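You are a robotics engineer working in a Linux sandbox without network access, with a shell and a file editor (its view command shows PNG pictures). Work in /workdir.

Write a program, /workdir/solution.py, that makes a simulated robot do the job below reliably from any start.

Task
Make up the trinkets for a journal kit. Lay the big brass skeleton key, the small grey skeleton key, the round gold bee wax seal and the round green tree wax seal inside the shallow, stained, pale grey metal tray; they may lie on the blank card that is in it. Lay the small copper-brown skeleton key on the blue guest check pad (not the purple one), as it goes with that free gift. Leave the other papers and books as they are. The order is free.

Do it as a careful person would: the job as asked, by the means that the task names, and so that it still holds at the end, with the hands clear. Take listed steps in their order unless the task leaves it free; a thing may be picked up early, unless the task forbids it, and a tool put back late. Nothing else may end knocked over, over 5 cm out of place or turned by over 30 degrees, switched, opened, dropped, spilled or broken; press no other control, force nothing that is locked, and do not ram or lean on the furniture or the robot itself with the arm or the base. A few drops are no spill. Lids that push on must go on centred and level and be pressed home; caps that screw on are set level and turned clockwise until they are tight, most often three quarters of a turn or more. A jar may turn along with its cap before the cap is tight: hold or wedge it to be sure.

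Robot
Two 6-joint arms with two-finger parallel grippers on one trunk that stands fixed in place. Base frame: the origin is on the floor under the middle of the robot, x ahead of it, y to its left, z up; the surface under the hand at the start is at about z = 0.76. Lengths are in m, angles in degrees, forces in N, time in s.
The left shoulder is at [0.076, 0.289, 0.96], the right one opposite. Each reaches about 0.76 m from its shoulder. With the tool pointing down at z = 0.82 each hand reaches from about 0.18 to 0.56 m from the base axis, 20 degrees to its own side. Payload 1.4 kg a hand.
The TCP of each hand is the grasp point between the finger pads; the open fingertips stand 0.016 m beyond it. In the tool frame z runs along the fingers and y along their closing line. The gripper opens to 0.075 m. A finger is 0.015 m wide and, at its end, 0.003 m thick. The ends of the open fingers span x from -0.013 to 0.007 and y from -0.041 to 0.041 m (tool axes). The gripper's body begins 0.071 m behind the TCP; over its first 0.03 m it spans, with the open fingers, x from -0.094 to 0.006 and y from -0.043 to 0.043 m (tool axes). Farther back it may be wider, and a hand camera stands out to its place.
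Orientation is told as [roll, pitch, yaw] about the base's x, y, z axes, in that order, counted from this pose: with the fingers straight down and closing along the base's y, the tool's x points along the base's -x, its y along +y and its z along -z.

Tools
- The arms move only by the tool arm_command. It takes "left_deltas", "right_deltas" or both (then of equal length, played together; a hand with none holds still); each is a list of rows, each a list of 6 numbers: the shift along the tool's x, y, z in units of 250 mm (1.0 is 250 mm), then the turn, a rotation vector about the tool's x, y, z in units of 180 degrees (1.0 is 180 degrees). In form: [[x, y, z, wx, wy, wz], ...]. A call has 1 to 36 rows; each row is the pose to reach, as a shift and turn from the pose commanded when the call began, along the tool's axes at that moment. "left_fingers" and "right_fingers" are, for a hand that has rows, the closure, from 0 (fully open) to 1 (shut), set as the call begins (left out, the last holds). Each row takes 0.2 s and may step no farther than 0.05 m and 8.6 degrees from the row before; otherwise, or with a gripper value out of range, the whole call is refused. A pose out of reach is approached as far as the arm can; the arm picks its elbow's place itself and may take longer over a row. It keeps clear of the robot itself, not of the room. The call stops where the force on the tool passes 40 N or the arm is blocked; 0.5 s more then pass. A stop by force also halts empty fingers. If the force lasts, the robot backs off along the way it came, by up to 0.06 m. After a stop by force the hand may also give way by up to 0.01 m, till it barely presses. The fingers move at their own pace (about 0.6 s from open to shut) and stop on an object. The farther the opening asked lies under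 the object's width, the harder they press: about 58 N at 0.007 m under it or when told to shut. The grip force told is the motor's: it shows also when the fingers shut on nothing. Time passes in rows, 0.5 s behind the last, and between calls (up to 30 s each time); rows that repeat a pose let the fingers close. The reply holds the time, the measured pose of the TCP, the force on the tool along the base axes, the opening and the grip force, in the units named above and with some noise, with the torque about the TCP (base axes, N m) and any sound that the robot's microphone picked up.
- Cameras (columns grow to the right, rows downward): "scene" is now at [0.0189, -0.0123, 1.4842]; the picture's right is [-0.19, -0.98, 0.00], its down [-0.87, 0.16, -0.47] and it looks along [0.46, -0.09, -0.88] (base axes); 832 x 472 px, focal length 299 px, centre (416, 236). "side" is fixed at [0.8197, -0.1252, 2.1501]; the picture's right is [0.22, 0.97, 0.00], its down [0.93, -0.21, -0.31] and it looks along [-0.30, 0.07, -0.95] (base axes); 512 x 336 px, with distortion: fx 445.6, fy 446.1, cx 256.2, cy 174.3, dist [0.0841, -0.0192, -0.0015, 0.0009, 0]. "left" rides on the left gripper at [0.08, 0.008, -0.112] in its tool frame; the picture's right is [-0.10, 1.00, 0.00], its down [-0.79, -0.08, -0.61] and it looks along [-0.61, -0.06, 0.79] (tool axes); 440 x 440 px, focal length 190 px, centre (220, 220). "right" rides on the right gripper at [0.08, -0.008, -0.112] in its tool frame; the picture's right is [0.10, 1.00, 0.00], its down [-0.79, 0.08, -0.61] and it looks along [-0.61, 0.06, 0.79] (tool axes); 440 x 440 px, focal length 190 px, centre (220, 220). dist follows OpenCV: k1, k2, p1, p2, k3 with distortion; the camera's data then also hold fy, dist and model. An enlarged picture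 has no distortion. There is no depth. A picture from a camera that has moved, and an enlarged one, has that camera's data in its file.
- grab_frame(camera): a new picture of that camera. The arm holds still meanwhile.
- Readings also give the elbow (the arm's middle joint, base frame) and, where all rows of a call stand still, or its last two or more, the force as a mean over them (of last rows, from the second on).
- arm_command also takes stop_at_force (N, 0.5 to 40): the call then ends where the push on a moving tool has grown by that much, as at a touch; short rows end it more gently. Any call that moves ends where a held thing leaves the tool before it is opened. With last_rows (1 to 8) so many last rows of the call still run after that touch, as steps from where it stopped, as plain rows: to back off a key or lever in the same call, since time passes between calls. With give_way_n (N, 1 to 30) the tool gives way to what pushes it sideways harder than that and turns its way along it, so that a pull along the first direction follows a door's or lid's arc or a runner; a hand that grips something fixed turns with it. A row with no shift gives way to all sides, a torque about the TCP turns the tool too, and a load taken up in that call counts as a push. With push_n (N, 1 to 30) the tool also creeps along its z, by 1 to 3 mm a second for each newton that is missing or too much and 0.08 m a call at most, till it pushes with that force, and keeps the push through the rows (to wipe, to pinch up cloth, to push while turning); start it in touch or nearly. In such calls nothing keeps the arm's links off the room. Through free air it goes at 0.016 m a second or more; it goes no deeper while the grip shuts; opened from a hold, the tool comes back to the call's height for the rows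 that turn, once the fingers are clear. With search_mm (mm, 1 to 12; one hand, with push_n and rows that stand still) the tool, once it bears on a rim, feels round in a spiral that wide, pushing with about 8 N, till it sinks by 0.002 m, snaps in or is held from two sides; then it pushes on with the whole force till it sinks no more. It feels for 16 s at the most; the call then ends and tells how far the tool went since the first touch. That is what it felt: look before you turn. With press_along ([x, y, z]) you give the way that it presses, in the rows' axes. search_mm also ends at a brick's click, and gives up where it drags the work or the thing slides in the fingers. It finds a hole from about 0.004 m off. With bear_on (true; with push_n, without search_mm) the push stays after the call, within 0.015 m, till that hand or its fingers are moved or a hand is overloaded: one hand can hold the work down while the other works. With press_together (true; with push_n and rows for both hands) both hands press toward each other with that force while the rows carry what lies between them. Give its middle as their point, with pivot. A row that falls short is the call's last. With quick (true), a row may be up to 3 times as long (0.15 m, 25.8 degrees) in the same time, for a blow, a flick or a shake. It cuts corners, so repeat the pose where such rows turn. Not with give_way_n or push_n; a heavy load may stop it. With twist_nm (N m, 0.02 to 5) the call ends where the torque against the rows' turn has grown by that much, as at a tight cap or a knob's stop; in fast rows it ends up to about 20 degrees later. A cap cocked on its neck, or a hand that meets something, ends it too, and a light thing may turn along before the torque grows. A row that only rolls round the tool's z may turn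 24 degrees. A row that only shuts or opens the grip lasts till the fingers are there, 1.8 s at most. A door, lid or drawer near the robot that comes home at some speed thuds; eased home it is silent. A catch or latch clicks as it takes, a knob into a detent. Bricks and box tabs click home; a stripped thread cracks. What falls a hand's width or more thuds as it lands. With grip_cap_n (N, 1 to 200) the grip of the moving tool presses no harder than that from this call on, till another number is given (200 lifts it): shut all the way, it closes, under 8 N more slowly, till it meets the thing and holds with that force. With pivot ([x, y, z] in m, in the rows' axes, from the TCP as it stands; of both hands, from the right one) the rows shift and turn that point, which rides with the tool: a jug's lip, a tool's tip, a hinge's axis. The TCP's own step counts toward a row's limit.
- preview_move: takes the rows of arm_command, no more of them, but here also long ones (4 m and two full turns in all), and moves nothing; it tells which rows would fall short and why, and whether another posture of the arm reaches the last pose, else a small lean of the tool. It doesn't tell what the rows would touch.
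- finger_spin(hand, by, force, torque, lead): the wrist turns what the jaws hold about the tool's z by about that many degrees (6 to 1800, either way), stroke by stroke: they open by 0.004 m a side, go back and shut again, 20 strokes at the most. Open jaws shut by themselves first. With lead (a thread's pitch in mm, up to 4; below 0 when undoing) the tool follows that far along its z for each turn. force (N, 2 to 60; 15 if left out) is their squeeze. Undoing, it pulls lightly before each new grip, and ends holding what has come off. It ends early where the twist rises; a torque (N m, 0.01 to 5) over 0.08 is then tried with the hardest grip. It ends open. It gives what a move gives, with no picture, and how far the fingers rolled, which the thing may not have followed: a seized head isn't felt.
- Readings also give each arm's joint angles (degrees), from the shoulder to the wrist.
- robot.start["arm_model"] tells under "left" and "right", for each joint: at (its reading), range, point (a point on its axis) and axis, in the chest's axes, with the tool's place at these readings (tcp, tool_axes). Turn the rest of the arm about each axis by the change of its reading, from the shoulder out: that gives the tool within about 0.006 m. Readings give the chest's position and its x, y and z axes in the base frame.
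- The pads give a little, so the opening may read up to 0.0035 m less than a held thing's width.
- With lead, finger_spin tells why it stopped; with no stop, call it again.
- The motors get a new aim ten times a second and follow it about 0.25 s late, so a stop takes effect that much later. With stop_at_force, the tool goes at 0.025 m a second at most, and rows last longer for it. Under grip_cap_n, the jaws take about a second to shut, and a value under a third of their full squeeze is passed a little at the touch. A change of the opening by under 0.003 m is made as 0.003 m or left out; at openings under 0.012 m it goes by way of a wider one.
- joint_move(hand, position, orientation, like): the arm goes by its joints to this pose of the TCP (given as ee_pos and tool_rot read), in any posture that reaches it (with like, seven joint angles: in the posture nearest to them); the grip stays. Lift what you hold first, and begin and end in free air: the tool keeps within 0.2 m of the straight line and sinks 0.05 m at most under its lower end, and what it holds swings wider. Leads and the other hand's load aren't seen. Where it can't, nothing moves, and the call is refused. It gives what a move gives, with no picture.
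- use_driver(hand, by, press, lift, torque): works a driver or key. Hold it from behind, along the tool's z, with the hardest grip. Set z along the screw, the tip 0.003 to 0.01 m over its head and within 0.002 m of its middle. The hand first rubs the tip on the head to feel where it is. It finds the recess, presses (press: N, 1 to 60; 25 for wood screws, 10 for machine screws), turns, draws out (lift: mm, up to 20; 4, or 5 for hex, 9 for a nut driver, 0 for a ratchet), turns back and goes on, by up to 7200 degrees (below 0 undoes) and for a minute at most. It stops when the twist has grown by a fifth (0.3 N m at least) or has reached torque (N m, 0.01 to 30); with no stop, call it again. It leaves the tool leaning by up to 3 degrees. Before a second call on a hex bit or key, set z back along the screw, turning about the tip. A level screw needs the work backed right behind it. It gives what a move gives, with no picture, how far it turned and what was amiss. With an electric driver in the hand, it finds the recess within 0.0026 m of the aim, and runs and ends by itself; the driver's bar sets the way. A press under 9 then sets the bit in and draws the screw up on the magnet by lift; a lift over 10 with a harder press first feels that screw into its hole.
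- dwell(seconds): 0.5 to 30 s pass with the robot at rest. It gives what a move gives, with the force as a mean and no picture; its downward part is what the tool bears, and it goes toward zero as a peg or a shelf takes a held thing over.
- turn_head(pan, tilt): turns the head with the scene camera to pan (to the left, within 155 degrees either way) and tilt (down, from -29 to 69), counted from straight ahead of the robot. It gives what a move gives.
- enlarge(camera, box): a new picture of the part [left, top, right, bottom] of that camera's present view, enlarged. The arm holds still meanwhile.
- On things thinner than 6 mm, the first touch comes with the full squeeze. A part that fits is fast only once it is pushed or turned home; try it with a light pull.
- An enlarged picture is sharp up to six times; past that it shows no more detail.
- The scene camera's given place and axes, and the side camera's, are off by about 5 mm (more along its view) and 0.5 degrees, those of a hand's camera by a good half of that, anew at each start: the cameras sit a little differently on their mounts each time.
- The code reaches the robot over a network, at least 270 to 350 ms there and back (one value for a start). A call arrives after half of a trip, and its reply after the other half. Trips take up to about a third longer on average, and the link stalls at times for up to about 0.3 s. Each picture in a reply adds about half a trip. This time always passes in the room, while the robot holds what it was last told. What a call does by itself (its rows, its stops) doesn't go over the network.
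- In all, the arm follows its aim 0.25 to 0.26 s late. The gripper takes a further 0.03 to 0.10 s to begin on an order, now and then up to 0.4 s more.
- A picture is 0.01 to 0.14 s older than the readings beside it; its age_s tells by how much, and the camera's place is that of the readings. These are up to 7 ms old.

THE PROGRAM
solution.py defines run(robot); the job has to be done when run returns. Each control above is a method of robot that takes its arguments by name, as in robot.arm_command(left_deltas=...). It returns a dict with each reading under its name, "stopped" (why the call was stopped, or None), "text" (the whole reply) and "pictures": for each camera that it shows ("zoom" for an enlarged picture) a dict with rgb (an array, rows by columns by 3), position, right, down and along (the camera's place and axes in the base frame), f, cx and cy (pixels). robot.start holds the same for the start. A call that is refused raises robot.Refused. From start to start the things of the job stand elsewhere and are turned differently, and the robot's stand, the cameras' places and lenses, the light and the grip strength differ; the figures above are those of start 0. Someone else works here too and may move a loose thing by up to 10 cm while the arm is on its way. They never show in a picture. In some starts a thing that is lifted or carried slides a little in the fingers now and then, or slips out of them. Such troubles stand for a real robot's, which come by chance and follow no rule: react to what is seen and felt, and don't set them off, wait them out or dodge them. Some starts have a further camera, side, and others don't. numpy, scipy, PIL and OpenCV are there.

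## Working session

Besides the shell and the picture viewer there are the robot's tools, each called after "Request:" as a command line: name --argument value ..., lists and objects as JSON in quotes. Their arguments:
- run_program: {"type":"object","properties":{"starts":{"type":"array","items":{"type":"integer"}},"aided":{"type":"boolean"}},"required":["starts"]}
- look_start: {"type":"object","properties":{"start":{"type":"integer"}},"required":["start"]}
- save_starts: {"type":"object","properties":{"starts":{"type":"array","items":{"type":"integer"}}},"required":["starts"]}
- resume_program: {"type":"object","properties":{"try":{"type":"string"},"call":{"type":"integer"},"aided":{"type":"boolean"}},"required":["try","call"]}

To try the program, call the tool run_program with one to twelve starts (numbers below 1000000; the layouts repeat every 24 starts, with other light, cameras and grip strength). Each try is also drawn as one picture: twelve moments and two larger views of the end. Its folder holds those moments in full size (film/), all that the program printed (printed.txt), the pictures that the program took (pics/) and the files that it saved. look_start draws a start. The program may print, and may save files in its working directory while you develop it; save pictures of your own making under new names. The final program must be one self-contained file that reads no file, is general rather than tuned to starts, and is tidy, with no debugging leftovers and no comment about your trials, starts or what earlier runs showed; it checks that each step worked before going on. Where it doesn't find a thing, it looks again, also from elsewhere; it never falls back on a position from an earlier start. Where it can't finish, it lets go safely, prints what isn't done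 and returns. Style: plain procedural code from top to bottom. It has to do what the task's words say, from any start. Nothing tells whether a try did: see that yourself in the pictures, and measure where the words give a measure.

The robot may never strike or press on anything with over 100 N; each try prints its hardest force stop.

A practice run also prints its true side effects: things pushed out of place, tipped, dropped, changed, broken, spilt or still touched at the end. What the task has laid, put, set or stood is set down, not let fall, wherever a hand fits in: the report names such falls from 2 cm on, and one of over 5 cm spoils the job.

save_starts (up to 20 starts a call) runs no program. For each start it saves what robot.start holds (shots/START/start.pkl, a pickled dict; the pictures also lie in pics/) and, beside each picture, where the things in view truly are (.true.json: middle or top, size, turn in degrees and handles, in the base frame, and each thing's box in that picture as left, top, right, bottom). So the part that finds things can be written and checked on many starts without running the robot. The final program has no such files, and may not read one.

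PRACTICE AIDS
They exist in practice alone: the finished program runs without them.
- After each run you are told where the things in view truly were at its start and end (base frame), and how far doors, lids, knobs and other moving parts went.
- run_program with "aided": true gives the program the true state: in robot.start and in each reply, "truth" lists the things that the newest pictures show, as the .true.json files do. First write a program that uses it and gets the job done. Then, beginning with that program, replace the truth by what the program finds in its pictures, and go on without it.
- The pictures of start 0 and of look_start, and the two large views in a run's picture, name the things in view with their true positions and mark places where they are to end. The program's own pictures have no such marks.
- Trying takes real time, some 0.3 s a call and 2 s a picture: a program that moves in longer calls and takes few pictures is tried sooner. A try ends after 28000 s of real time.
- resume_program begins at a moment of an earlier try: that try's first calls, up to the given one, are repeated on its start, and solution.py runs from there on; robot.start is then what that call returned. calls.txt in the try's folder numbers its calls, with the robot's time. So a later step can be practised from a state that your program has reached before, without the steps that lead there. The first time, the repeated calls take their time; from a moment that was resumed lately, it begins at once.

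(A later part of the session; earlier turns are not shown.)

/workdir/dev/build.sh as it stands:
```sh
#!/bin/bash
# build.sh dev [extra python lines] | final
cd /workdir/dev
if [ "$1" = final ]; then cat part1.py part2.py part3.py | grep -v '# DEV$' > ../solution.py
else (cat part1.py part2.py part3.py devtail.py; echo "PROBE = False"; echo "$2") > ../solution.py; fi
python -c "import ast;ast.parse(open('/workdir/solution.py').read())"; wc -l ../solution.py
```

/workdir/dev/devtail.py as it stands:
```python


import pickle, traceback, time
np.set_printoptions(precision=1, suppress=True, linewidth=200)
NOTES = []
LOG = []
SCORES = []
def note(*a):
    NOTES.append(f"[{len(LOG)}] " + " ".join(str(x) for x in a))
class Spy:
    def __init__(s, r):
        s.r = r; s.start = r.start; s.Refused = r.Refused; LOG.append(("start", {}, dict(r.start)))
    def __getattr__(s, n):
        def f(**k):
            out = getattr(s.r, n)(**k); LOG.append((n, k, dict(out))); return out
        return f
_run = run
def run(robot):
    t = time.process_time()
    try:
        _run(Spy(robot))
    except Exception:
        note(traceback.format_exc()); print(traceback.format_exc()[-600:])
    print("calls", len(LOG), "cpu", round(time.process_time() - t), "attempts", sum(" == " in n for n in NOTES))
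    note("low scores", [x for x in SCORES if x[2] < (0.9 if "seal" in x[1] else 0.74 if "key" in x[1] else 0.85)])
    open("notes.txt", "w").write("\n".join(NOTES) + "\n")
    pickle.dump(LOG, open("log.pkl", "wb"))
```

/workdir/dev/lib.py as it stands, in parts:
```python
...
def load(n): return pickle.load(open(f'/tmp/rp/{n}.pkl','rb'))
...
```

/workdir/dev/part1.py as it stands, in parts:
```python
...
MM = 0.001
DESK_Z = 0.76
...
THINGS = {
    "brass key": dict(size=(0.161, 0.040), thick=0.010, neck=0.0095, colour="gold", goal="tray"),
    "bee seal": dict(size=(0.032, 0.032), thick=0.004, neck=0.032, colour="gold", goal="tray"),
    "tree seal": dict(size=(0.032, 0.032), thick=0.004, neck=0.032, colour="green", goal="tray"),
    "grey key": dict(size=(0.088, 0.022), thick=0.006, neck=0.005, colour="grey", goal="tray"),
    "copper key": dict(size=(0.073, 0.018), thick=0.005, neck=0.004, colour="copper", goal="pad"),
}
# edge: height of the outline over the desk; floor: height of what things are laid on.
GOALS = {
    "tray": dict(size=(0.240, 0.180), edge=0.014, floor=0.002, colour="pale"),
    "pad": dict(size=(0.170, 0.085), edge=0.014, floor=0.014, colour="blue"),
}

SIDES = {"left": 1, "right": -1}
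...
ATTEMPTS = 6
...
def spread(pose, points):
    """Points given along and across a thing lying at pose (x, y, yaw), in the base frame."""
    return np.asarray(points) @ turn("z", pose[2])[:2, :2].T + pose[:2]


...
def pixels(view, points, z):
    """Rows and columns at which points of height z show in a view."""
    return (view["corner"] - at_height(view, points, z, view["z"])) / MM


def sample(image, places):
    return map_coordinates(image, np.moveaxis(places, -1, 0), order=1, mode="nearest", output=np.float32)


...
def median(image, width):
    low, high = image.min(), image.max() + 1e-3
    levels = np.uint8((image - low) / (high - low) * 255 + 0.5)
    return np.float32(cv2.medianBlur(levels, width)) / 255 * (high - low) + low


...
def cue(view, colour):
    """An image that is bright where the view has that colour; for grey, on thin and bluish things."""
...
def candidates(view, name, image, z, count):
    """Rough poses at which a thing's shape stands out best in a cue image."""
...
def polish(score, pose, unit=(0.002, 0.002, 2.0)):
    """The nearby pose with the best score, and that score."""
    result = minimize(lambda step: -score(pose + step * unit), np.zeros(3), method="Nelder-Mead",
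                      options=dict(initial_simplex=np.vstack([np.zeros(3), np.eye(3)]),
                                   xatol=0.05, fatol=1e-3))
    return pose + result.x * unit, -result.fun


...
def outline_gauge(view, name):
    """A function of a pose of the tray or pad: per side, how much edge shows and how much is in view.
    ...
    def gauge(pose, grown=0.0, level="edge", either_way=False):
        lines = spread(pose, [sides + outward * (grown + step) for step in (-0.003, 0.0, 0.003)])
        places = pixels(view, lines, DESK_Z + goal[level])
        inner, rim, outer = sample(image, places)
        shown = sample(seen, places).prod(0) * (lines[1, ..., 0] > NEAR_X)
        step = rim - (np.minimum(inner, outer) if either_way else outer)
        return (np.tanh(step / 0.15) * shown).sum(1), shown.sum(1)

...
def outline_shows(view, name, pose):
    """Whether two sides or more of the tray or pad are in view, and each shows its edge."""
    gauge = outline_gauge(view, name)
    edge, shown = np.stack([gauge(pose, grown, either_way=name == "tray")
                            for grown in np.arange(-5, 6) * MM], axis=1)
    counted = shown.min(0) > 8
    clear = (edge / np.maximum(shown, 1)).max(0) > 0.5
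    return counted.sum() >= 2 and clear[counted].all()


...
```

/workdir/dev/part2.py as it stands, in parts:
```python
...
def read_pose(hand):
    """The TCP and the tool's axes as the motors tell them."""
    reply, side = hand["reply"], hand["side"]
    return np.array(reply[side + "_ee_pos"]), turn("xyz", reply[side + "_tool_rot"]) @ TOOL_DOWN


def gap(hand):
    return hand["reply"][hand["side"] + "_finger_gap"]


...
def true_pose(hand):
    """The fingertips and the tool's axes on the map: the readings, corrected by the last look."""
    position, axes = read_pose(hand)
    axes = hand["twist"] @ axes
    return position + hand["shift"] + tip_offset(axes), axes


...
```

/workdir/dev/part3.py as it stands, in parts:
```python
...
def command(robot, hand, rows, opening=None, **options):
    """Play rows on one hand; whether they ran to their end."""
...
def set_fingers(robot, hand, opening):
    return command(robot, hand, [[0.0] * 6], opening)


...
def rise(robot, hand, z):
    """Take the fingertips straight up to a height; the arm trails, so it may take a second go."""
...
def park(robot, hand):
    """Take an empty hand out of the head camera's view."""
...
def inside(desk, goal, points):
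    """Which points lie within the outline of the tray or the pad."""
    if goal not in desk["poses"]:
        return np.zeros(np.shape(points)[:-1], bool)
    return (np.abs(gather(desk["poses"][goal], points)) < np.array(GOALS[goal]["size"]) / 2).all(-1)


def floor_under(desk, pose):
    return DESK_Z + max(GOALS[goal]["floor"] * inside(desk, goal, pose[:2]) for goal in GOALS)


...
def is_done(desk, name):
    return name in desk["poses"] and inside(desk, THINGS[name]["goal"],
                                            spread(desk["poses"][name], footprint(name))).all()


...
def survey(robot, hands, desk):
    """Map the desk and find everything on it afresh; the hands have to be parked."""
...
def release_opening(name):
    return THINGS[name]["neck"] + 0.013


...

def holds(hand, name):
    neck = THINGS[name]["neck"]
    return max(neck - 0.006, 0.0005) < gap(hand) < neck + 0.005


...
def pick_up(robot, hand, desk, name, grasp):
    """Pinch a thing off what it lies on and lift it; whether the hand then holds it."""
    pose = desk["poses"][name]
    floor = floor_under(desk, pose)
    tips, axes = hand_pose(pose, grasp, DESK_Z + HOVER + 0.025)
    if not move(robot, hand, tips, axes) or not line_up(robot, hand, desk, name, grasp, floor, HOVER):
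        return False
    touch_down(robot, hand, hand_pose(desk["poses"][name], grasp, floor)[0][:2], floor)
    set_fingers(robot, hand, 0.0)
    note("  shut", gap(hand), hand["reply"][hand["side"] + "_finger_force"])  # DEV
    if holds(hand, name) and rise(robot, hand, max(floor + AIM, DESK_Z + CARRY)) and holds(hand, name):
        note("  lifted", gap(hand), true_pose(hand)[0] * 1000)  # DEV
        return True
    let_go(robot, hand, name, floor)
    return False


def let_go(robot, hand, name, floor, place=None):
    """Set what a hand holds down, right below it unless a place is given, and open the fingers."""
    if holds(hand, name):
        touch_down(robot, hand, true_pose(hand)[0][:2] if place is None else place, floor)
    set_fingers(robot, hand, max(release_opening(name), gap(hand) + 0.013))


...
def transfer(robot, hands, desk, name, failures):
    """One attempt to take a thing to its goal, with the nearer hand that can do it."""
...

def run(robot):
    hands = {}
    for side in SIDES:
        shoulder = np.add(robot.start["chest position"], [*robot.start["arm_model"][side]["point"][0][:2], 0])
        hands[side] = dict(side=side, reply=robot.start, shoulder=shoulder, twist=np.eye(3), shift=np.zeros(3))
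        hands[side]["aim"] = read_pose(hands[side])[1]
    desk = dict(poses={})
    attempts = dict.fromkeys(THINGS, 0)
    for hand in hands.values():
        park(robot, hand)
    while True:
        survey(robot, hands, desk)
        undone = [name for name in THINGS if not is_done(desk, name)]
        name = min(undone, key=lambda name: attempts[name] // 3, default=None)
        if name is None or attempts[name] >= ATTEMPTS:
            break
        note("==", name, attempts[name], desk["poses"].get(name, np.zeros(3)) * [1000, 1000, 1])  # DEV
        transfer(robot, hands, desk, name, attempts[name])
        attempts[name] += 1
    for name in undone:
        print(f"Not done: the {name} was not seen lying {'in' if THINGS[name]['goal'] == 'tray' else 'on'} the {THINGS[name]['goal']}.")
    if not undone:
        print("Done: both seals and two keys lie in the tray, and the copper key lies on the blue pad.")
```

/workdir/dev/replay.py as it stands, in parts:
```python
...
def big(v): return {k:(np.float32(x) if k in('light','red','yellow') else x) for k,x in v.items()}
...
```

View /workdir/start0/pics/000_scene.png

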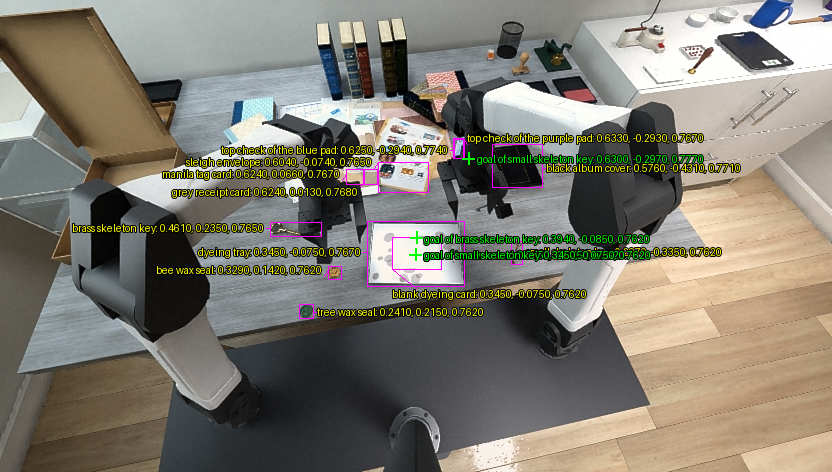

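```bash
cd /workdir; ls; ls runs; ls runs/008_start7; cat dev/odd.sh; cat dev/lib.py; cat dev/t12.py; cat runs/008_start7/notes.txt | head -80
```

```text
dev
pics
runs
shots
solution.py
start0
002_start0
003_start0
003_start1
003_start4
003_start8
004_start4
005_start10
005_start11
005_start2
005_start3
005_start5
005_start6
005_start7
005_start9
006_start0
007_start1
007_start2
007_start3
007_start4
007_start5
007_start6
008_start10
008_start11
008_start28
008_start7
008_start8
008_start9
calls.txt
film
film.png
log.pkl
notes.txt
pics
printed.txt
solution.py
#!/bin/bash
# unusual lines of the notes
for d in "$@"; do echo "--- $d"; grep -E "STOPPED|FAILED|moved|not seen|not there|SHIFT|preview|aim reset|goal |missing \['|low scores|Traceback|Error" $d/notes.txt | cut -c1-230; grep -E "==" $d/notes.txt | awk '{printf "%s%s ",$3,$5}'; echo; done
import sys,pickle,time,glob
exec(open('/workdir/dev/part1.py').read()+open('/workdir/dev/part2.py').read()+open('/workdir/dev/part3.py').read())
from replay import big
np.set_printoptions(precision=2,suppress=True,linewidth=250)
note=lambda *a:None
SCORES=[];LOG=[]
def load(n): return pickle.load(open(f'/tmp/rp/{n}.pkl','rb'))
def rgb_of(v):
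    l,r,y=(np.float32(v[k]) for k in('light','red','yellow'))
    b=l-2*y/3; g=l+y/3-r/2; rr=l+y/3+r/2
    return np.uint8(np.clip(np.exp(np.dstack([b,g,rr]))-10,0,255))*v['seen'][...,None]
def crop(v,im,xy,z,h):
    p=pixels(v,xy,z); return cv2.getRectSubPix(im,(2*h,2*h),(float(p[1]),float(p[0])))
def box(v,im,pose,size,z,c=(0,0,255)):
    for q in pixels(v,spread(pose,corners(size)),z): cv2.circle(im,(int(q[1]+.5),int(q[0]+.5)),3,c,1)
def sheet(ims,n,f='/tmp/a.png'):
    ims=ims+[ims[0]*0]*(-len(ims)%n); cv2.imwrite(f,np.vstack([np.hstack(ims[i:i+n]) for i in range(0,len(ims),n)]))
from lib import *
R={};ims=[]
for f in sorted(glob.glob('/tmp/rp/*.pkl')):
    first=set()
    for e in pickle.load(open(f,'rb')):
        if e['fn'] not in('find_goal','goal_shift') or (e['fn'],e['a'][0]) in first: continue
        n=e['a'][0];v=big(e['view']);p=e['r'] if e['fn']=='find_goal' else e['a'][1]
        if e['fn']=='find_goal': first.add((e['fn'],n))
        G=outline_gauge(v,n);ed,sh=np.stack([G(p,g,either_way=n=='tray') for g in np.arange(-5,6)*MM],axis=1)
        c=sh.min(0)>8;q=(ed/np.maximum(sh,1)).max(0)
        R.setdefault((e['fn'],n),[]).append((round(float(q[c].min()),2),int(c.sum()),f[12:-4],e['i']))
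        if n=='pad' and q[c].min()<0.72:
            im=rgb_of(v).copy();box(v,im,p,GOALS[n]['size'],.774);im=cv2.resize(crop(v,im,p[:2],.774,110),None,fx=1.6,fy=1.6);cv2.putText(im,f"{f[12:-4]} {q.round(2)}",(5,15),0,0.5,(0,255,255));ims.append(im)
for k,a in R.items(): print(k,len(a),sorted(a)[:5],'fewest sides',sorted(x[1] for x in a)[:6])
if ims: sheet(ims[:10],5)
[3] cal left [-1.9 -0.8  4.5] 0.89
[6] cal right [ 0.7 -1.6 -0.8] 0.76
[11] survey missing [] done []
[11] == brass key 0 [429.5 289.4 172. ]
[13]  grasp {'yaw': 180.0, 'along': -0.003, 'pitch': 0.0, 'opening': 0.032}
[16]   look 0 (220, 229, 0.0) [-2.  -0.1  0.1] [-1.4 -5.8 -0.6]
[16]   off 6.6 1.9 h 50.4
[18]   look 0 (153, 167, 0.0) [-2.1  0.   0.1] [-1.4 -6.5 -0.3]
[18]   off 2.4 0.6 h 23.5
[19]   down lost 2.7 at [ 2.  -0.9 -0.3] F [ 2.  -0.4  3.1]
[20]   shut 0.0073 54.7
[22]   lifted 0.0073 [433.9 289.2 795.9]
[23]  spot [12. 42.] -176 roll 0 swing 40
[25]   look 0 (100, 112, 0.0) [-0.9  0.8 -0. ] [ 1.9 -1.4  0.2]
[25]   off [6.2 7.8 9. ] 1.4 0.0073
[27]   down lost 10.2 at [ 1.5 -1.9  7.2] F [-0.1  0.2  4.1]
[28]   down lost 0.3 at [ 1.6 -2.2  3.5] F [1.3 0.3 3.9]
[29]   down lost 3.8 at [ 1.4 -2.3  3.3] F [-0.1  1.   5.4]
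[38] survey missing [] done ['bras']
[38] == bee seal 0 [276.  149.8   0. ]
[40]  grasp {'yaw': 330.0, 'along': 0.0, 'pitch': 0.0, 'opening': 0.054}
[43]   look 0 (131, 138, 0.0) [-1.3  0.9 -0.1] [ 1.2 -6.   0. ]
[43]   off 5.7 0.4 h 50.7
[45]   look 0 (96, 98, 0.0) [-1.4  0.8 -0.4] [ 0.4 -7.5  0. ]
[45]   off 3.8 0.5 h 21.3
[47]   look 0 (97, 101, 0.0) [-1.4  0.8 -0.3] [ 0.7 -7.8  0.1]
[47]   off 1.8 0.4 h 20.2
[48]   down lost 3.5 at [ 3.3 -0.5  0.5] F [-0.7 -0.8  3.4]
[49]   shut 0.0302 54.8
[51]   lifted 0.0302 [279.6 149.2 795.8]
[52]  spot [  6. -12.] -28 roll 0 swing 0
[54]   look 0 (59, 62, 0.0) [-0.6  1.3  0. ] [ 3.2 -2.4 -1.7]
[54]   off [7.5 4.6 6.4] 0.6 0.0302
[56]   down lost 3.6 at [-0.1 -0.7  0.6] F [ 3.  -3.   4.1]
[65] survey missing [] done ['bras', 'bee ']
[65] == tree seal 0 [395.4 220.    0. ]
[67]  grasp {'yaw': 345.0, 'along': 0.0, 'pitch': 0.0, 'opening': 0.054}
[70]   look 0 (222, 230, 0.0) [-1.7  0.1  0. ] [-0.4 -5.3 -0.6]
[70]   off 3.9 1.8 h 54.4
[72]   look 0 (156, 158, 0.0) [-1.8  0.3 -0. ] [-0.2 -6.3 -0.1]
[72]   off 2.4 0.4 h 19.9
[73]   down lost 2.7 at [ 1.4 -1.3 -0.3] F [ 0.6 -0.7  4.4]
[74]   shut 0.0321 55.0
[76]   lifted 0.0321 [396.6 220.2 795.4]
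[77]  spot [ 60. -30.] 22 roll 0 swing 50
[79]   look 0 (94, 112, 0.0) [-0.7  1.1  0.1] [ 2.4 -0.2  0. ]
[79]   off [6.  8.  9.1] 0.6 0.0321
[81]   down lost 4.6 at [ 1.7 -1.8  1.6] F [0.7 0.  3. ]
[90] survey missing [] done ['bras', 'bee ', 'tree']
[90] == grey key 0 [ 433.5 -237.9  259.1]
[92]  grasp {'yaw': 180.0, 'along': -0.002, 'pitch': 0.0, 'opening': 0.027}
[95]   look 0 (155, 171, 0.0) [ 3.5 -0.3 -2.2] [ 1.1 -6.4 -1.2]
[95]   off 7.2 4.5 h 52.8
[97]   look 0 (124, 131, 0.0) [ 3.4 -0.1 -2.3] [ 1.1 -6.3 -1.8]
[97]   off 1.0 0.6 h 18.3
[98]   down lost 3.5 at [1.9 1.4 0.5] F [ 0.2 -0.7  2.9]
[99]   shut 0.0032 54.9
[101]   lifted 0.0032 [ 437.1 -235.5  795.9]
[102]  spot [-48. -48.] 171 roll 0 swing -60
[104]   look 0 (101, 113, 0.0) [ 2.6  0.7 -2.3] [ 1.  -6.5 -1.8]
[104]   off [0.8 1.3 5.5] 0.7 0.0032
[106]   down lost 3.3 at [ 0.3 -0.3  0.3] F [0.5 0.5 4.7]
[115] survey missing [] done ['bras', 'bee ', 'tree', 'grey']
[115] == copper key 0 [ 369.2 -248.2  121.6]
[117]  grasp {'yaw': 180.0, 'along': -0.001, 'pitch': 0.0, 'opening': 0.026}
[120]   look 0 (209, 220, 0.0) [ 2.7 -1.  -2.1] [ 6.5 -6.5  3. ]
[120]   off 5.2 1.5 h 54.5
[122]   look 0 (177, 183, 0.0) [ 2.6 -1.  -2.2] [ 6.9 -6.8  3. ]
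[122]   off 1.0 0.3 h 23.3
[123]   down lost 3.2 at [ 1.2 -0.1  0.2] F [0.8 0.  4.2]
[124]   shut 0.0023 55.5
[126]   lifted 0.0023 [ 370.4 -249.9  795.8]
[127]  spot [23.  -0.5] -13 roll 24 swing 10
[129]   look 0 (53, 66, 0.0) [ 2.  -0.3 -1.4] [ 4.  -6.4  5.8]
[129]   off [ 0.6  4.1 12.8] 1.2 0.0023
[131]   down lost 4.4 at [1.7 1.3 1.4] F [ 2.6 -0.2  3.6]
[140] survey missing [] done ['bras', 'bee ', 'tree', 'grey', 'copp']
[140] low scores []
```

```bash
cd /workdir/dev; cat replay.py; cat > t13.py <<'E'
from lib import *
R={'pad':([],[]),'tray':([],[])}
for f in sorted(glob.glob('/tmp/rp/*.pkl')):
    first=set()
    for e in pickle.load(open(f,'rb')):
        if e['fn']!='find_goal' or e['a'][0] in first: continue
        name=e['a'][0];first.add(name);view=big(e['view']);true=e['r']
        z = DESK_Z + GOALS[name]["edge"]; gauge = outline_gauge(view, name)
        def score(pose):
            edge, shown = gauge(pose)
            if name == "tray": edge = edge + gauge(pose, -0.003, "floor")[0] / 2
            return edge.sum() / max(shown.sum(), 90)
        shifts = np.arange(-0.016, 0.017, 0.002)
        for k,guess in enumerate(candidates(view, name, cue(view, GOALS[name]["colour"]), z, 6)):
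            starts = [guess + [dx, dy, yaw] for dx in shifts for dy in shifts for yaw in (-3, -1.5, 0, 1.5, 3)]
            pose, share = polish(score, max(starts, key=score))
            middle = pixels(view, spread(pose, np.mgrid[-5:6, -2:3].reshape(2, -1).T * 0.012), z)
            blue = np.median(sample(view["red"], middle)) - np.median(view["red"][view["seen"]])
            ed,sh=np.stack([gauge(pose,g,either_way=name=='tray') for g in np.arange(-5,6)*MM],axis=1)
            c=sh.min(0)>8;q=(ed/np.maximum(sh,1)).max(0)
            d=np.linalg.norm((pose-true)[:2])
            R[name][int(d>0.004)].append((round(float(share),2),round(float(blue),2),round(float(q[c].min()),2) if c.any() else -1,k,round(float(d),3),f[12:-4]))
for n,(t,fa) in R.items():
    print(n,'true',sorted(t)[:6]);print(n,'rank',[x[3] for x in t]);print(n,'false',*sorted(fa,reverse=True)[:12],sep='\n ')
E
python t13.py
```

```text
"""Replay a run's log through its own solution.py and keep the inputs of the vision steps."""
import sys,pickle,os,numpy as np
def small(v): return {k:(np.float16(x) if k in('light','red','yellow') else x) for k,x in v.items()}
def big(v): return {k:(np.float32(x) if k in('light','red','yellow') else x) for k,x in v.items()}
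def replay(run):
    L=pickle.load(open(f'{run}/log.pkl','rb')); G={}; exec(open(f'{run}/solution.py').read(),G); out=[]; ids={}
    class R:
        start=L[0][2]; Refused=RuntimeError; i=0
        def __getattr__(s,n):
            def f(**k):
                R.i+=1; assert L[R.i][0]==n,(R.i,n,L[R.i][0]); return L[R.i][2]
            return f
    def hook(n):
        g=G[n]
        def f(view,*a,**k):
            import copy; aa=copy.deepcopy((a,k)); r=g(view,*a,**k)
            if ids.get('v') is not view: ids['v']=view; ids['s']=small(view)
            out.append(dict(fn=n,i=R.i+1,view=ids['s'],a=aa[0],k=aa[1],r=copy.deepcopy(r))); return r
        G[n]=f
    for n in('find_goal','find_thing','goal_shift'):
        if n in G: hook(n)
    try: G['_run'](G['Spy'](R()))
    except AssertionError as e: print('diverged',e)
    os.makedirs('/tmp/rp',exist_ok=True); pickle.dump(out,open(f'/tmp/rp/{os.path.basename(run)}.pkl','wb'))
if __name__=='__main__':
    for r in sys.argv[1:]: replay(r.rstrip('/'))
pad true [(0.67, -0.2, 0.48, 2, 0.004, 'start3'), (0.83, -0.2, 0.78, 0, 0.0, 'start28'), (0.91, -0.2, 0.78, 0, 0.0, 'start4'), (0.91, -0.2, 0.82, 0, 0.003, 'start2'), (0.93, -0.2, 0.78, 0, 0.0, 'start3'), (0.93, -0.2, 0.78, 0, 0.0, 'start7')]
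pad rank [0, 0, 0, 2, 0, 0, 0, 0, 0, 0, 0, 0, 0]
pad
 false
 (0.76, -0.0, 0.1, 5, 0.286, 'start8')
 (0.69, -0.2, 0.38, 2, 0.005, 'start2')
 (0.68, -0.01, 0.06, 3, 0.449, 'start3')
 (0.68, -0.19, 0.4, 4, 0.006, 'start10')
 (0.68, -0.2, 0.41, 2, 0.006, 'start6')
 (0.63, -0.2, 0.36, 2, 0.005, 'start5')
 (0.63, -0.21, 0.42, 3, 0.005, 'start9')
 (0.62, -0.17, 0.42, 5, 0.675, 'start10')
 (0.6, -0.01, 0.26, 5, 0.695, 'start1')
 (0.59, -0.02, 0.27, 4, 0.685, 'start4')
 (0.58, -0.24, 0.16, 3, 0.704, 'start28')
 (0.55, 0.02, 0.02, 5, 0.325, 'start7')
tray true [(1.21, 0.01, 1.0, 0, 0.0, 'start28'), (1.34, 0.01, 1.0, 0, 0.0, 'start4'), (1.35, 0.01, 0.99, 0, 0.0, 'start9'), (1.44, 0.01, 1.0, 0, 0.0, 'start6'), (1.46, 0.0, 0.97, 0, 0.0, 'start3'), (1.46, 0.02, 1.0, 0, 0.0, 'start11')]
tray rank [0, 0, 0, 0, 0, 0, 0, 0, 0, 0, 0]
tray
 false
 (1.5, 0.02, 0.99, 0, 0.008, 'start1')
 (0.9, 0.0, 0.42, 1, 0.023, 'start3')
 (0.79, 0.02, 0.18, 3, 0.042, 'start2')
 (0.78, 0.02, 0.26, 4, 0.042, 'start9')
 (0.75, 0.04, 0.14, 2, 0.043, 'start10')
 (0.75, 0.02, 0.19, 1, 0.039, 'start1')
 (0.74, 0.02, 0.21, 3, 0.042, 'start10')
 (0.74, 0.02, 0.18, 1, 0.031, 'start9')
 (0.74, 0.02, 0.15, 4, 0.041, 'start11')
 (0.71, 0.02, 0.17, 5, 0.042, 'start2')
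 (0.71, 0.02, 0.14, 2, 0.031, 'start7')
 (0.7, 0.02, 0.22, 1, 0.041, 'start7')
```

```bash
cd /workdir/dev; python - <<'E'
s=open('part1.py').read()
s=s.replace('''# edge: height of the outline over the desk; floor: height of what things are laid on.
GOALS = {
    "tray": dict(size=(0.240, 0.180), edge=0.014, floor=0.002, colour="pale"),
    "pad": dict(size=(0.170, 0.085), edge=0.014, floor=0.014, colour="blue"),
}''','''# edge: height of the outline over the desk; floor: height of what things are laid on;
# clear: how much of each side has to stand out from what lies next to it.
GOALS = {
    "tray": dict(size=(0.240, 0.180), edge=0.014, floor=0.002, colour="pale", clear=0.5),
    "pad": dict(size=(0.170, 0.085), edge=0.014, floor=0.014, colour="blue", clear=0.35),
}''')
s=s.replace('''max(0) > 0.5
    return counted''','''max(0) > GOALS[name]["clear"]
    return counted''')
open('part1.py','w').write(s)
s=open('part3.py').read()
old=s[s.index('def run(robot):'):]
new='''def work(robot, hands, desk):
    """Survey and transfer in turn until all is done; a thing that keeps failing waits for the others."""
    attempts = dict.fromkeys(THINGS, 0)
    for hand in hands.values():
        park(robot, hand)
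    while True:
        survey(robot, hands, desk)
        undone = [name for name in THINGS if not is_done(desk, name)]
        name = min(undone, key=lambda name: attempts[name] // 3, default=None)
        if name is None or attempts[name] >= ATTEMPTS:
            return
        note("==", name, attempts[name], desk["poses"].get(name, np.zeros(3)) * [1000, 1000, 1])  # DEV
        transfer(robot, hands, desk, name, attempts[name])
        attempts[name] += 1


def run(robot):
    hands, desk = {}, dict(poses={})
    for side in SIDES:
        first_joint = robot.start["arm_model"][side]["point"][0]
        hands[side] = dict(side=side, reply=robot.start, twist=np.eye(3), shift=np.zeros(3), load=None,
                           shoulder=np.add(robot.start["chest position"], [*first_joint[:2], 0]))
        hands[side]["aim"] = read_pose(hands[side])[1]
    try:
        work(robot, hands, desk)
    except robot.Refused as refusal:
        print(f"The robot refused a call: {refusal}")
        for hand in hands.values():
            if hand["load"]:
                let_go(robot, hand, floor_under(desk, true_pose(hand)[0]))
            rise(robot, hand, DESK_Z + HIGH)
    undone = [name for name in THINGS if not is_done(desk, name)]
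    for name in undone:
        print(f"Not done: the {name} was not seen lying within the {THINGS[name]['goal']}.")
    if not undone:
        print("Done: both seals and two keys lie in the tray, and the copper key lies on the blue pad.")
'''
s=s.replace(old,new)
s=s.replace('''def holds(hand, name):
    neck = THINGS[name]["neck"]
    return max(neck - 0.006, 0.0005) < gap(hand) < neck + 0.005
''','''def holds(hand):
    """Whether the fingers stand as far apart as the thing that they were shut on is wide."""
    neck = THINGS[hand["load"]]["neck"]
    return max(neck - 0.006, 0.0005) < gap(hand) < neck + 0.005
''')
s=s.replace('''    set_fingers(robot, hand, 0.0)
''','''    hand["load"] = name
    set_fingers(robot, hand, 0.0)
''')
s=s.replace('holds(hand, name)','holds(hand)')
s=s.replace('let_go(robot, hand, name, ','let_go(robot, hand, ')
s=s.replace('''    set_fingers(robot, hand, max(release_opening(name), gap(hand) + 0.013))
''','''    set_fingers(robot, hand, max(release_opening(hand["load"]), gap(hand) + 0.013))
    hand["load"] = None
''')
s=s.replace('TRAVEL','HIGH')
open('part3.py','w').write(s)
s=open('part1.py').read().replace('TRAVEL','HIGH');open('part1.py','w').write(s)
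E
grep -n "holds\|let_go\|load" part3.py; ./build.sh dev
```

```text
233:    """Where a hand can lay a thing that it holds so: (pose, roll), the roomiest first."""
296:def holds(hand):
298:    neck = THINGS[hand["load"]]["neck"]
331:    """Pinch a thing off what it lies on and lift it; whether the hand then holds it."""
338:    hand["load"] = name
341:    if holds(hand) and rise(robot, hand, max(floor + AIM, DESK_Z + CARRY)) and holds(hand):
344:    let_go(robot, hand, floor)
348:def let_go(robot, hand, floor, place=None):
349:    """Set what a hand holds down, right below it unless a place is given, and open the fingers."""
350:    if holds(hand):
352:    set_fingers(robot, hand, max(release_opening(hand["load"]), gap(hand) + 0.013))
353:    hand["load"] = None
377:        let_go(robot, hand, floor, tips[:2])
380:    if holds(hand) and rise(robot, hand, height):
382:    let_go(robot, hand, floor_under(desk, true_pose(hand)[0]))
418:        hands[side] = dict(side=side, reply=robot.start, twist=np.eye(3), shift=np.zeros(3), load=None,
426:            if hand["load"]:
427:                let_go(robot, hand, floor_under(desk, true_pose(hand)[0]))
945 ../solution.py
```

```bash
cd /workdir/dev; cat > drophook.py <<'E'
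_move, _lay = move, lay_down
CTX = dict(dropped=set())
def lay_down(robot, hand, desk, name, grasp):
    CTX["desk"] = desk
    return _lay(robot, hand, desk, name, grasp)
def move(robot, hand, tips, axes, step=0.04, **o):
    name = hand["load"]
    if step == 0.025 and name and name not in CTX["dropped"]:
        CTX["dropped"].add(name)
        seed = int(abs(robot.start["left_ee_pos"][0]) * 1e4)
        back = [0.0, 0.03, 0.10, 0.008][(seed + list(THINGS).index(name)) % 4]
        here, now = true_pose(hand)
        path = np.linspace(here, tips, 200)
        first = inside(CTX["desk"], THINGS[name]["goal"], path[:, :2]).argmax()
        f = max(first / 199 - back / np.linalg.norm(np.array(tips) - here), 0.15)
        note(" TEST DROP", name, "back", back, "f", round(f, 2))
        part = (Rotation.from_matrix(axes @ now.T) ** f).as_matrix() @ now
        _move(robot, hand, here + f * (np.array(tips) - here), part, step)
        command(robot, hand, [[0.0] * 6], THINGS[name]["neck"] + 0.012)
        command(robot, hand, [[0.0] * 6], 0.0)
        return False
    return _move(robot, hand, tips, axes, step, **o)
E
./build.sh dev "$(cat drophook.py)"
```

```text
966 ../solution.py
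```

Request:
run_program --starts '[1,2,3,5]' --aided true

```text
start 1: the program ran to its end; ended at 2619 s after 1141 calls; force stops 0; side effects: dye card tipped; wax seal bee on the floor; dye card was pushed out of place; dye tray was pushed out of place; tree wax seal was let fall 3 cm into its place; small skeleton key was let fall 3 cm into its place; picture: runs/009_start1/film.png
truly, at the start (base frame, m): brass skeleton key middle [0.417, 0.231, 0.765], turned -92.0 degrees; dyeing tray top [0.28, -0.039, 0.762], turned -160.0 degrees; bee wax seal middle [0.276, 0.14, 0.762], turned -98.0 degrees; tree wax seal middle [0.246, 0.184, 0.762], turned -58.0 degrees; small skeleton key middle [0.409, -0.249, 0.763], turned -125.0 degrees; small skeleton key middle [0.374, -0.365, 0.762], turned 50.0 degrees; guest check pad middle [0.58, -0.247, 0.771], turned -126.0 degrees; dyeing tray middle [0.28, -0.039, 0.767], turned -160.0 degrees; blank dyeing card middle [0.28, -0.039, 0.762], turned -157.0 degrees; black album cover middle [0.526, -0.381, 0.771], turned to -0.0 degrees (shut 0.0, open 178.0); black album middle [0.526, -0.384, 0.766], turned 88.0 degrees; top check of the blue pad middle [0.575, -0.244, 0.774], turned to -0.0 degrees (shut 0.0, open 170.0); top check of the purple pad middle [0.583, -0.243, 0.767], turned to -0.0 degrees (shut 0.0, open 170.0); guest check pad middle [0.588, -0.245, 0.764], turned -115.0 degrees; manila tag card middle [0.574, 0.116, 0.767], turned -80.0 degrees; grey receipt card middle [0.574, 0.063, 0.768], turned -92.0 degrees
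truly, at the end (base frame, m): brass skeleton key middle [0.311, -0.089, 0.765], turned -145.0 degrees; dyeing tray top [0.207, 0.109, 0.762], turned -126.0 degrees; bee wax seal middle [0.021, 0.292, 0.002], turned 72.0 degrees; tree wax seal middle [0.189, 0.205, 0.764], turned -69.0 degrees; small skeleton key middle [0.28, -0.024, 0.763], turned -140.0 degrees; small skeleton key middle [0.445, -0.304, 0.762], turned 17.0 degrees; guest check pad middle [0.58, -0.247, 0.771], turned -126.0 degrees
truly, parts that move: black album cover turns from 0 (shut) to 178 (open) degrees: -0 at the start, -0 to -0 on the way, -0 at the end; top check of the blue pad turns from 0 (shut) to 170 (open) degrees: -0 at the start, -0 to -0 on the way, -0 at the end; top check of the purple pad turns from 0 (shut) to 170 (open) degrees: -0 at the start, -0 to -0 on the way, -0 at the end; red diamond book cover turns from 0 (shut) to 178 (open) degrees: -0 at the start, -0 to -0 on the way, -0 at the end
Not done: the brass key was not seen lying within the tray.
Not done: the bee seal was not seen lying within the tray.
Not done: the tree seal was not seen lying within the tray.
Not done: the grey key was not seen lying within the tray.
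Not done: the copper key was not seen lying within the pad.
calls 1142 cpu 1114 attempts 30

start 2: the program ran to its end; ended at 578 s after 345 calls; force stops 0; side effects: wax seal green tipped; small skeleton key was let fall 3 cm into its place; picture: runs/009_start2/film.png
truly, at the start (base frame, m): brass skeleton key middle [0.481, 0.231, 0.765], turned -95.0 degrees; dyeing tray top [0.365, -0.026, 0.762], turned -152.0 degrees; bee wax seal middle [0.318, 0.254, 0.762], turned -178.0 degrees; tree wax seal middle [0.267, 0.249, 0.762], turned 67.0 degrees; small skeleton key middle [0.425, -0.239, 0.763], turned 106.0 degrees; small skeleton key middle [0.254, -0.232, 0.762], turned -137.0 degrees; guest check pad middle [0.63, -0.247, 0.771], turned -126.0 degrees; dyeing tray middle [0.365, -0.026, 0.767], turned -152.0 degrees; blank dyeing card middle [0.365, -0.026, 0.762], turned -149.0 degrees; sleigh envelope middle [0.604, -0.024, 0.765], turned -113.0 degrees; top check of the blue pad middle [0.625, -0.244, 0.774], turned to -0.0 degrees (shut 0.0, open 170.0); top check of the purple pad middle [0.633, -0.243, 0.767], turned to -0.0 degrees (shut 0.0, open 170.0); guest check pad middle [0.638, -0.245, 0.764], turned -115.0 degrees; teddy bear envelope middle [0.643, -0.032, 0.765], turned -113.0 degrees; black album cover middle [0.576, -0.381, 0.771], turned to -0.0 degrees (shut 0.0, open 178.0); black album middle [0.576, -0.384, 0.766], turned 88.0 degrees
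truly, at the end (base frame, m): brass skeleton key middle [0.354, 0.018, 0.768], turned -153.0 degrees; dyeing tray top [0.367, -0.03, 0.762], turned -150.0 degrees; bee wax seal middle [0.406, -0.023, 0.764], turned -175.0 degrees; tree wax seal middle [0.329, -0.069, 0.764], turned -41.0 degrees; small skeleton key middle [0.365, -0.114, 0.765], turned -154.0 degrees; small skeleton key middle [0.603, -0.231, 0.776], turned -70.0 degrees; guest check pad middle [0.629, -0.248, 0.771], turned -126.0 degrees
truly, parts that move: top check of the blue pad turns from 0 (shut) to 170 (open) degrees: -0 at the start, -0 to -0 on the way, -0 at the end; top check of the purple pad turns from 0 (shut) to 170 (open) degrees: -0 at the start, -0 to -0 on the way, -0 at the end; black album cover turns from 0 (shut) to 178 (open) degrees: -0 at the start, -0 to -0 on the way, -0 at the end; red diamond book cover turns from 0 (shut) to 178 (open) degrees: -0 at the start, -0 to -0 on the way, -0 at the end
Done: both seals and two keys lie in the tray, and the copper key lies on the blue pad.
calls 346 cpu 98 attempts 11

start 3: the program ran to its end; ended at 1350 s after 732 calls; force stops 0; side effects: wax seal bee tipped; dye tray was pushed out of place; picture: runs/009_start3/film.png
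truly, at the start (base frame, m): brass skeleton key middle [0.457, 0.311, 0.765], turned -97.0 degrees; dyeing tray top [0.362, 0.098, 0.762], turned 3.0 degrees; bee wax seal middle [0.325, 0.238, 0.762], turned 120.0 degrees; tree wax seal middle [0.401, 0.442, 0.762], turned -127.0 degrees; small skeleton key middle [0.415, -0.141, 0.763], turned -104.0 degrees; small skeleton key middle [0.267, -0.225, 0.762], turned 37.0 degrees; guest check pad middle [0.63, -0.197, 0.771], turned -126.0 degrees; dyeing tray middle [0.362, 0.098, 0.767], turned 3.0 degrees; blank dyeing card middle [0.362, 0.098, 0.762], turned 6.0 degrees; sleigh envelope middle [0.604, 0.026, 0.765], turned -113.0 degrees; teddy bear envelope middle [0.643, 0.018, 0.765], turned -113.0 degrees; top check of the blue pad middle [0.625, -0.194, 0.774], turned to -0.0 degrees (shut 0.0, open 170.0); grey receipt card middle [0.624, 0.113, 0.768], turned -92.0 degrees; top check of the purple pad middle [0.633, -0.193, 0.767], turned to -0.0 degrees (shut 0.0, open 170.0); guest check pad middle [0.638, -0.195, 0.764], turned -115.0 degrees; manila tag card middle [0.624, 0.166, 0.767], turned -80.0 degrees
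truly, at the end (base frame, m): brass skeleton key middle [0.349, 0.157, 0.767], turned 139.0 degrees; dyeing tray top [0.297, 0.133, 0.762], turned -45.0 degrees; bee wax seal middle [0.242, 0.17, 0.764], turned -171.0 degrees; tree wax seal middle [0.334, 0.078, 0.764], turned 169.0 degrees; small skeleton key middle [0.285, 0.076, 0.765], turned -79.0 degrees; small skeleton key middle [0.455, -0.203, 0.765], turned -10.0 degrees; guest check pad middle [0.63, -0.197, 0.771], turned -126.0 degrees
truly, parts that move: top check of the blue pad turns from 0 (shut) to 170 (open) degrees: -0 at the start, -0 to -0 on the way, -0 at the end; top check of the purple pad turns from 0 (shut) to 170 (open) degrees: -0 at the start, -0 to -0 on the way, -0 at the end; black album cover turns from 0 (shut) to 178 (open) degrees: -0 at the start, -0 to -0 on the way, -0 at the end; red diamond book cover turns from 0 (shut) to 178 (open) degrees: -0 at the start, -0 to -0 on the way, -0 at the end
Not done: the copper key was not seen lying within the pad.
calls 733 cpu 349 attempts 21

start 5: the program ran to its end; ended at 850 s after 504 calls; force stops 0; side effects: wax seal bee tipped; wax seal bee was dropped, not set down; bee wax seal was let fall 7 cm into its place; picture: runs/009_start5/film.png
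truly, at the start (base frame, m): brass skeleton key middle [0.455, 0.2, 0.765], turned 102.0 degrees; dyeing tray top [0.382, -0.054, 0.762], turned -61.0 degrees; bee wax seal middle [0.277, 0.19, 0.762], turned -33.0 degrees; tree wax seal middle [0.376, 0.214, 0.762], turned 92.0 degrees; small skeleton key middle [0.453, -0.265, 0.763], turned 70.0 degrees; small skeleton key middle [0.308, -0.252, 0.762], turned 39.0 degrees; guest check pad middle [0.63, -0.247, 0.771], turned -126.0 degrees; dyeing tray middle [0.382, -0.054, 0.767], turned -61.0 degrees; blank dyeing card middle [0.382, -0.054, 0.762], turned -58.0 degrees; manila tag card middle [0.624, 0.116, 0.767], turned -80.0 degrees; grey receipt card middle [0.624, 0.063, 0.768], turned -92.0 degrees; sleigh envelope middle [0.604, -0.024, 0.765], turned -113.0 degrees; top check of the blue pad middle [0.625, -0.244, 0.774], turned to -0.0 degrees (shut 0.0, open 170.0); top check of the purple pad middle [0.633, -0.243, 0.767], turned to -0.0 degrees (shut 0.0, open 170.0); postage stamp middle [0.656, 0.091, 0.77], turned -125.0 degrees; guest check pad middle [0.638, -0.245, 0.764], turned -115.0 degrees
truly, at the end (base frame, m): brass skeleton key middle [0.447, 0.089, 0.765], turned 120.0 degrees; dyeing tray top [0.413, -0.048, 0.763], turned -60.0 degrees; bee wax seal middle [0.311, 0.006, 0.764], turned 23.0 degrees; tree wax seal middle [0.41, 0.016, 0.767], turned 82.0 degrees; small skeleton key middle [0.4, -0.109, 0.766], turned 123.0 degrees; small skeleton key middle [0.536, -0.249, 0.762], turned -41.0 degrees; guest check pad middle [0.629, -0.252, 0.77], turned -124.0 degrees
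truly, parts that move: top check of the blue pad turns from 0 (shut) to 170 (open) degrees: -0 at the start, -0 to -0 on the way, -0 at the end; top check of the purple pad turns from 0 (shut) to 170 (open) degrees: -0 at the start, -0 to -0 on the way, -0 at the end; red diamond book cover turns from 0 (shut) to 178 (open) degrees: -0 at the start, -0 to -0 on the way, -0 at the end; black album cover turns from 0 (shut) to 178 (open) degrees: -0 at the start, -0 to -0 on the way, -0 at the end
Not done: the brass key was not seen lying within the tray.
Not done: the copper key was not seen lying within the pad.
calls 505 cpu 169 attempts 21
```

```bash
cd /workdir; sed -n 1,110p runs/009_start1/notes.txt | cut -c1-170 | grep -v "look 0"
```

```text
[3] cal left [0.4 2.8 1.8] 0.83
[6] cal right [ 1.5 -3.   5.3] 0.6
[11] goal tray 0.76 False False
[11] survey missing [] done []
[11] == brass key 0 [430.1 236.2 268.2]
[13]  grasp {'yaw': 0.0, 'along': -0.003, 'pitch': 0.0, 'opening': 0.032}
[16]   off 18.0 2.7 h 52.8
[18]   off 0.6 1.4 h 16.6
[19]   down lost 5.3 at [ 0.8 -0.4  2.3] F [ 0.2 -0.1  2.4]
[20]   down lost 2.9 at [ 0.5 -0.2  1.2] F [-0.1 -0.3  4.5]
[21]   shut 0.0073 58.8
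[23]   lifted 0.0073 [431.6 240.3 795.6]
[24]  spot [12. -0.] 179 roll 0 swing -70
[24]  TEST DROP brass key back 0.1 f 0.23
[35] survey missing [] done []
[35] == brass key 1 [401.9 176.8 252.4]
[37]  grasp {'yaw': 180.0, 'along': -0.003, 'pitch': 0.0, 'opening': 0.032}
[40]   off 6.0 1.5 h 53.3
[42]   off 0.2 0.2 h 23.0
[43]   down lost 3.8 at [ 1.5 -1.   0.8] F [-0.3  1.5  3.7]
[44]   shut 0.0073 59.2
[46]   lifted 0.0073 [405.3 178.  794.2]
[47]  spot [12. -0.] -177 roll 0 swing -50
[49]   off [8.4 7.1 2.6] 2.4 0.0073
[51]   down lost 4.1 at [ 1.7 -0.   1.1] F [0.9 0.6 2.5]
[60] survey missing [] done ['bras']
[60] == bee seal 0 [288.9 144.2   0. ]
[62]  grasp {'yaw': 330.0, 'along': 0.0, 'pitch': 0.0, 'opening': 0.054}
[65]   off 8.5 0.9 h 55.1
[67]   off 2.0 0.5 h 25.1
[68]   down lost 3.8 at [-0.7 -2.2  0.8] F [-0.5 -2.   5.1]
[69]   shut 0.0311 59.0
[71]   lifted 0.0311 [290.7 142.1 797.6]
[72]  spot [ 6. 48.] -60 roll 0 swing -40
[72]  TEST DROP bee seal back 0.008 f 0.58
[84] survey missing [] done ['bras']
[84] == bee seal 1 [290.9  75.1   0. ]
[86]  grasp {'yaw': 30.0, 'along': 0.0, 'pitch': 0.0, 'opening': 0.054}
[89]   off 3.6 1.0 h 47.6
[91]   off 2.0 0.6 h 22.7
[92]   down lost 5.1 at [ 1.8 -0.   2.1] F [0.2 2.5 6.4]
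[93]   down lost 3.6 at [ 1.7 -0.   1.7] F [0.9 2.  9.2]
[94]   shut 0.0045 58.7
[103] goal tray 0.26 False False
[103] survey missing ['bee seal'] done ['bras']
[111] survey missing ['bee seal'] done ['bras']
[133] == bee seal 2 [0. 0. 0.]
[137] survey missing ['bee seal'] done ['bras']
[145] survey missing ['bee seal'] done ['bras']
[167] == tree seal 0 [259.  187.9   0. ]
[169]  grasp {'yaw': 330.0, 'along': 0.0, 'pitch': 0.0, 'opening': 0.054}
[172]   off 7.5 0.8 h 51.2
[174]   off 3.4 0.4 h 22.8
[176]   off 0.6 0.3 h 21.9
[177]   down lost 3.5 at [-0.9  0.4  0.5] F [-2.4 -0.4  8.8]
[178]   shut 0.0302 59.0
[180]   lifted 0.0302 [259.4 192.5 795.9]
[181]  spot [ 18. -42.] -52 roll 0 swing -20
[181]  TEST DROP tree seal back 0.0 f 0.49
[193] survey missing [] done ['bras', 'tree']
[193] == grey key 0 [ 421.8 -240.7  234.6]
[195]  grasp {'yaw': 180.0, 'along': -0.002, 'pitch': 0.0, 'opening': 0.027}
[198]   off 5.0 1.1 h 58.4
[200]   off 1.6 0.3 h 19.7
[201]   down lost 3.4 at [-1.  -1.1  0.4] F [-0.6 -0.6  3.5]
[202]   shut 0.0034 59.5
[204]   lifted 0.0034 [ 421.8 -240.8  796.2]
[205]  spot [-18. -48.] -177 roll 0 swing -20
[205]  TEST DROP grey key back 0.03 f 0.62
[216] survey missing [] done ['bras', 'tree']
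[216] == grey key 1 [ 362.  -141.3  226.6]
[218]  grasp {'yaw': 180.0, 'along': 0.007, 'pitch': 0.0, 'opening': 0.027}
[221]   off 5.1 1.6 h 51.1
[223]   off 2.1 0.6 h 22.7
[224]   down lost 3.5 at [1.  0.3 0.5] F [-0.1  0.4  3.7]
[225]   shut 0.0031 59.0
[227]   lifted 0.0031 [ 360.5 -146.1  795.8]
[228]  spot [-12. -48.] -175 roll 0 swing -10
```

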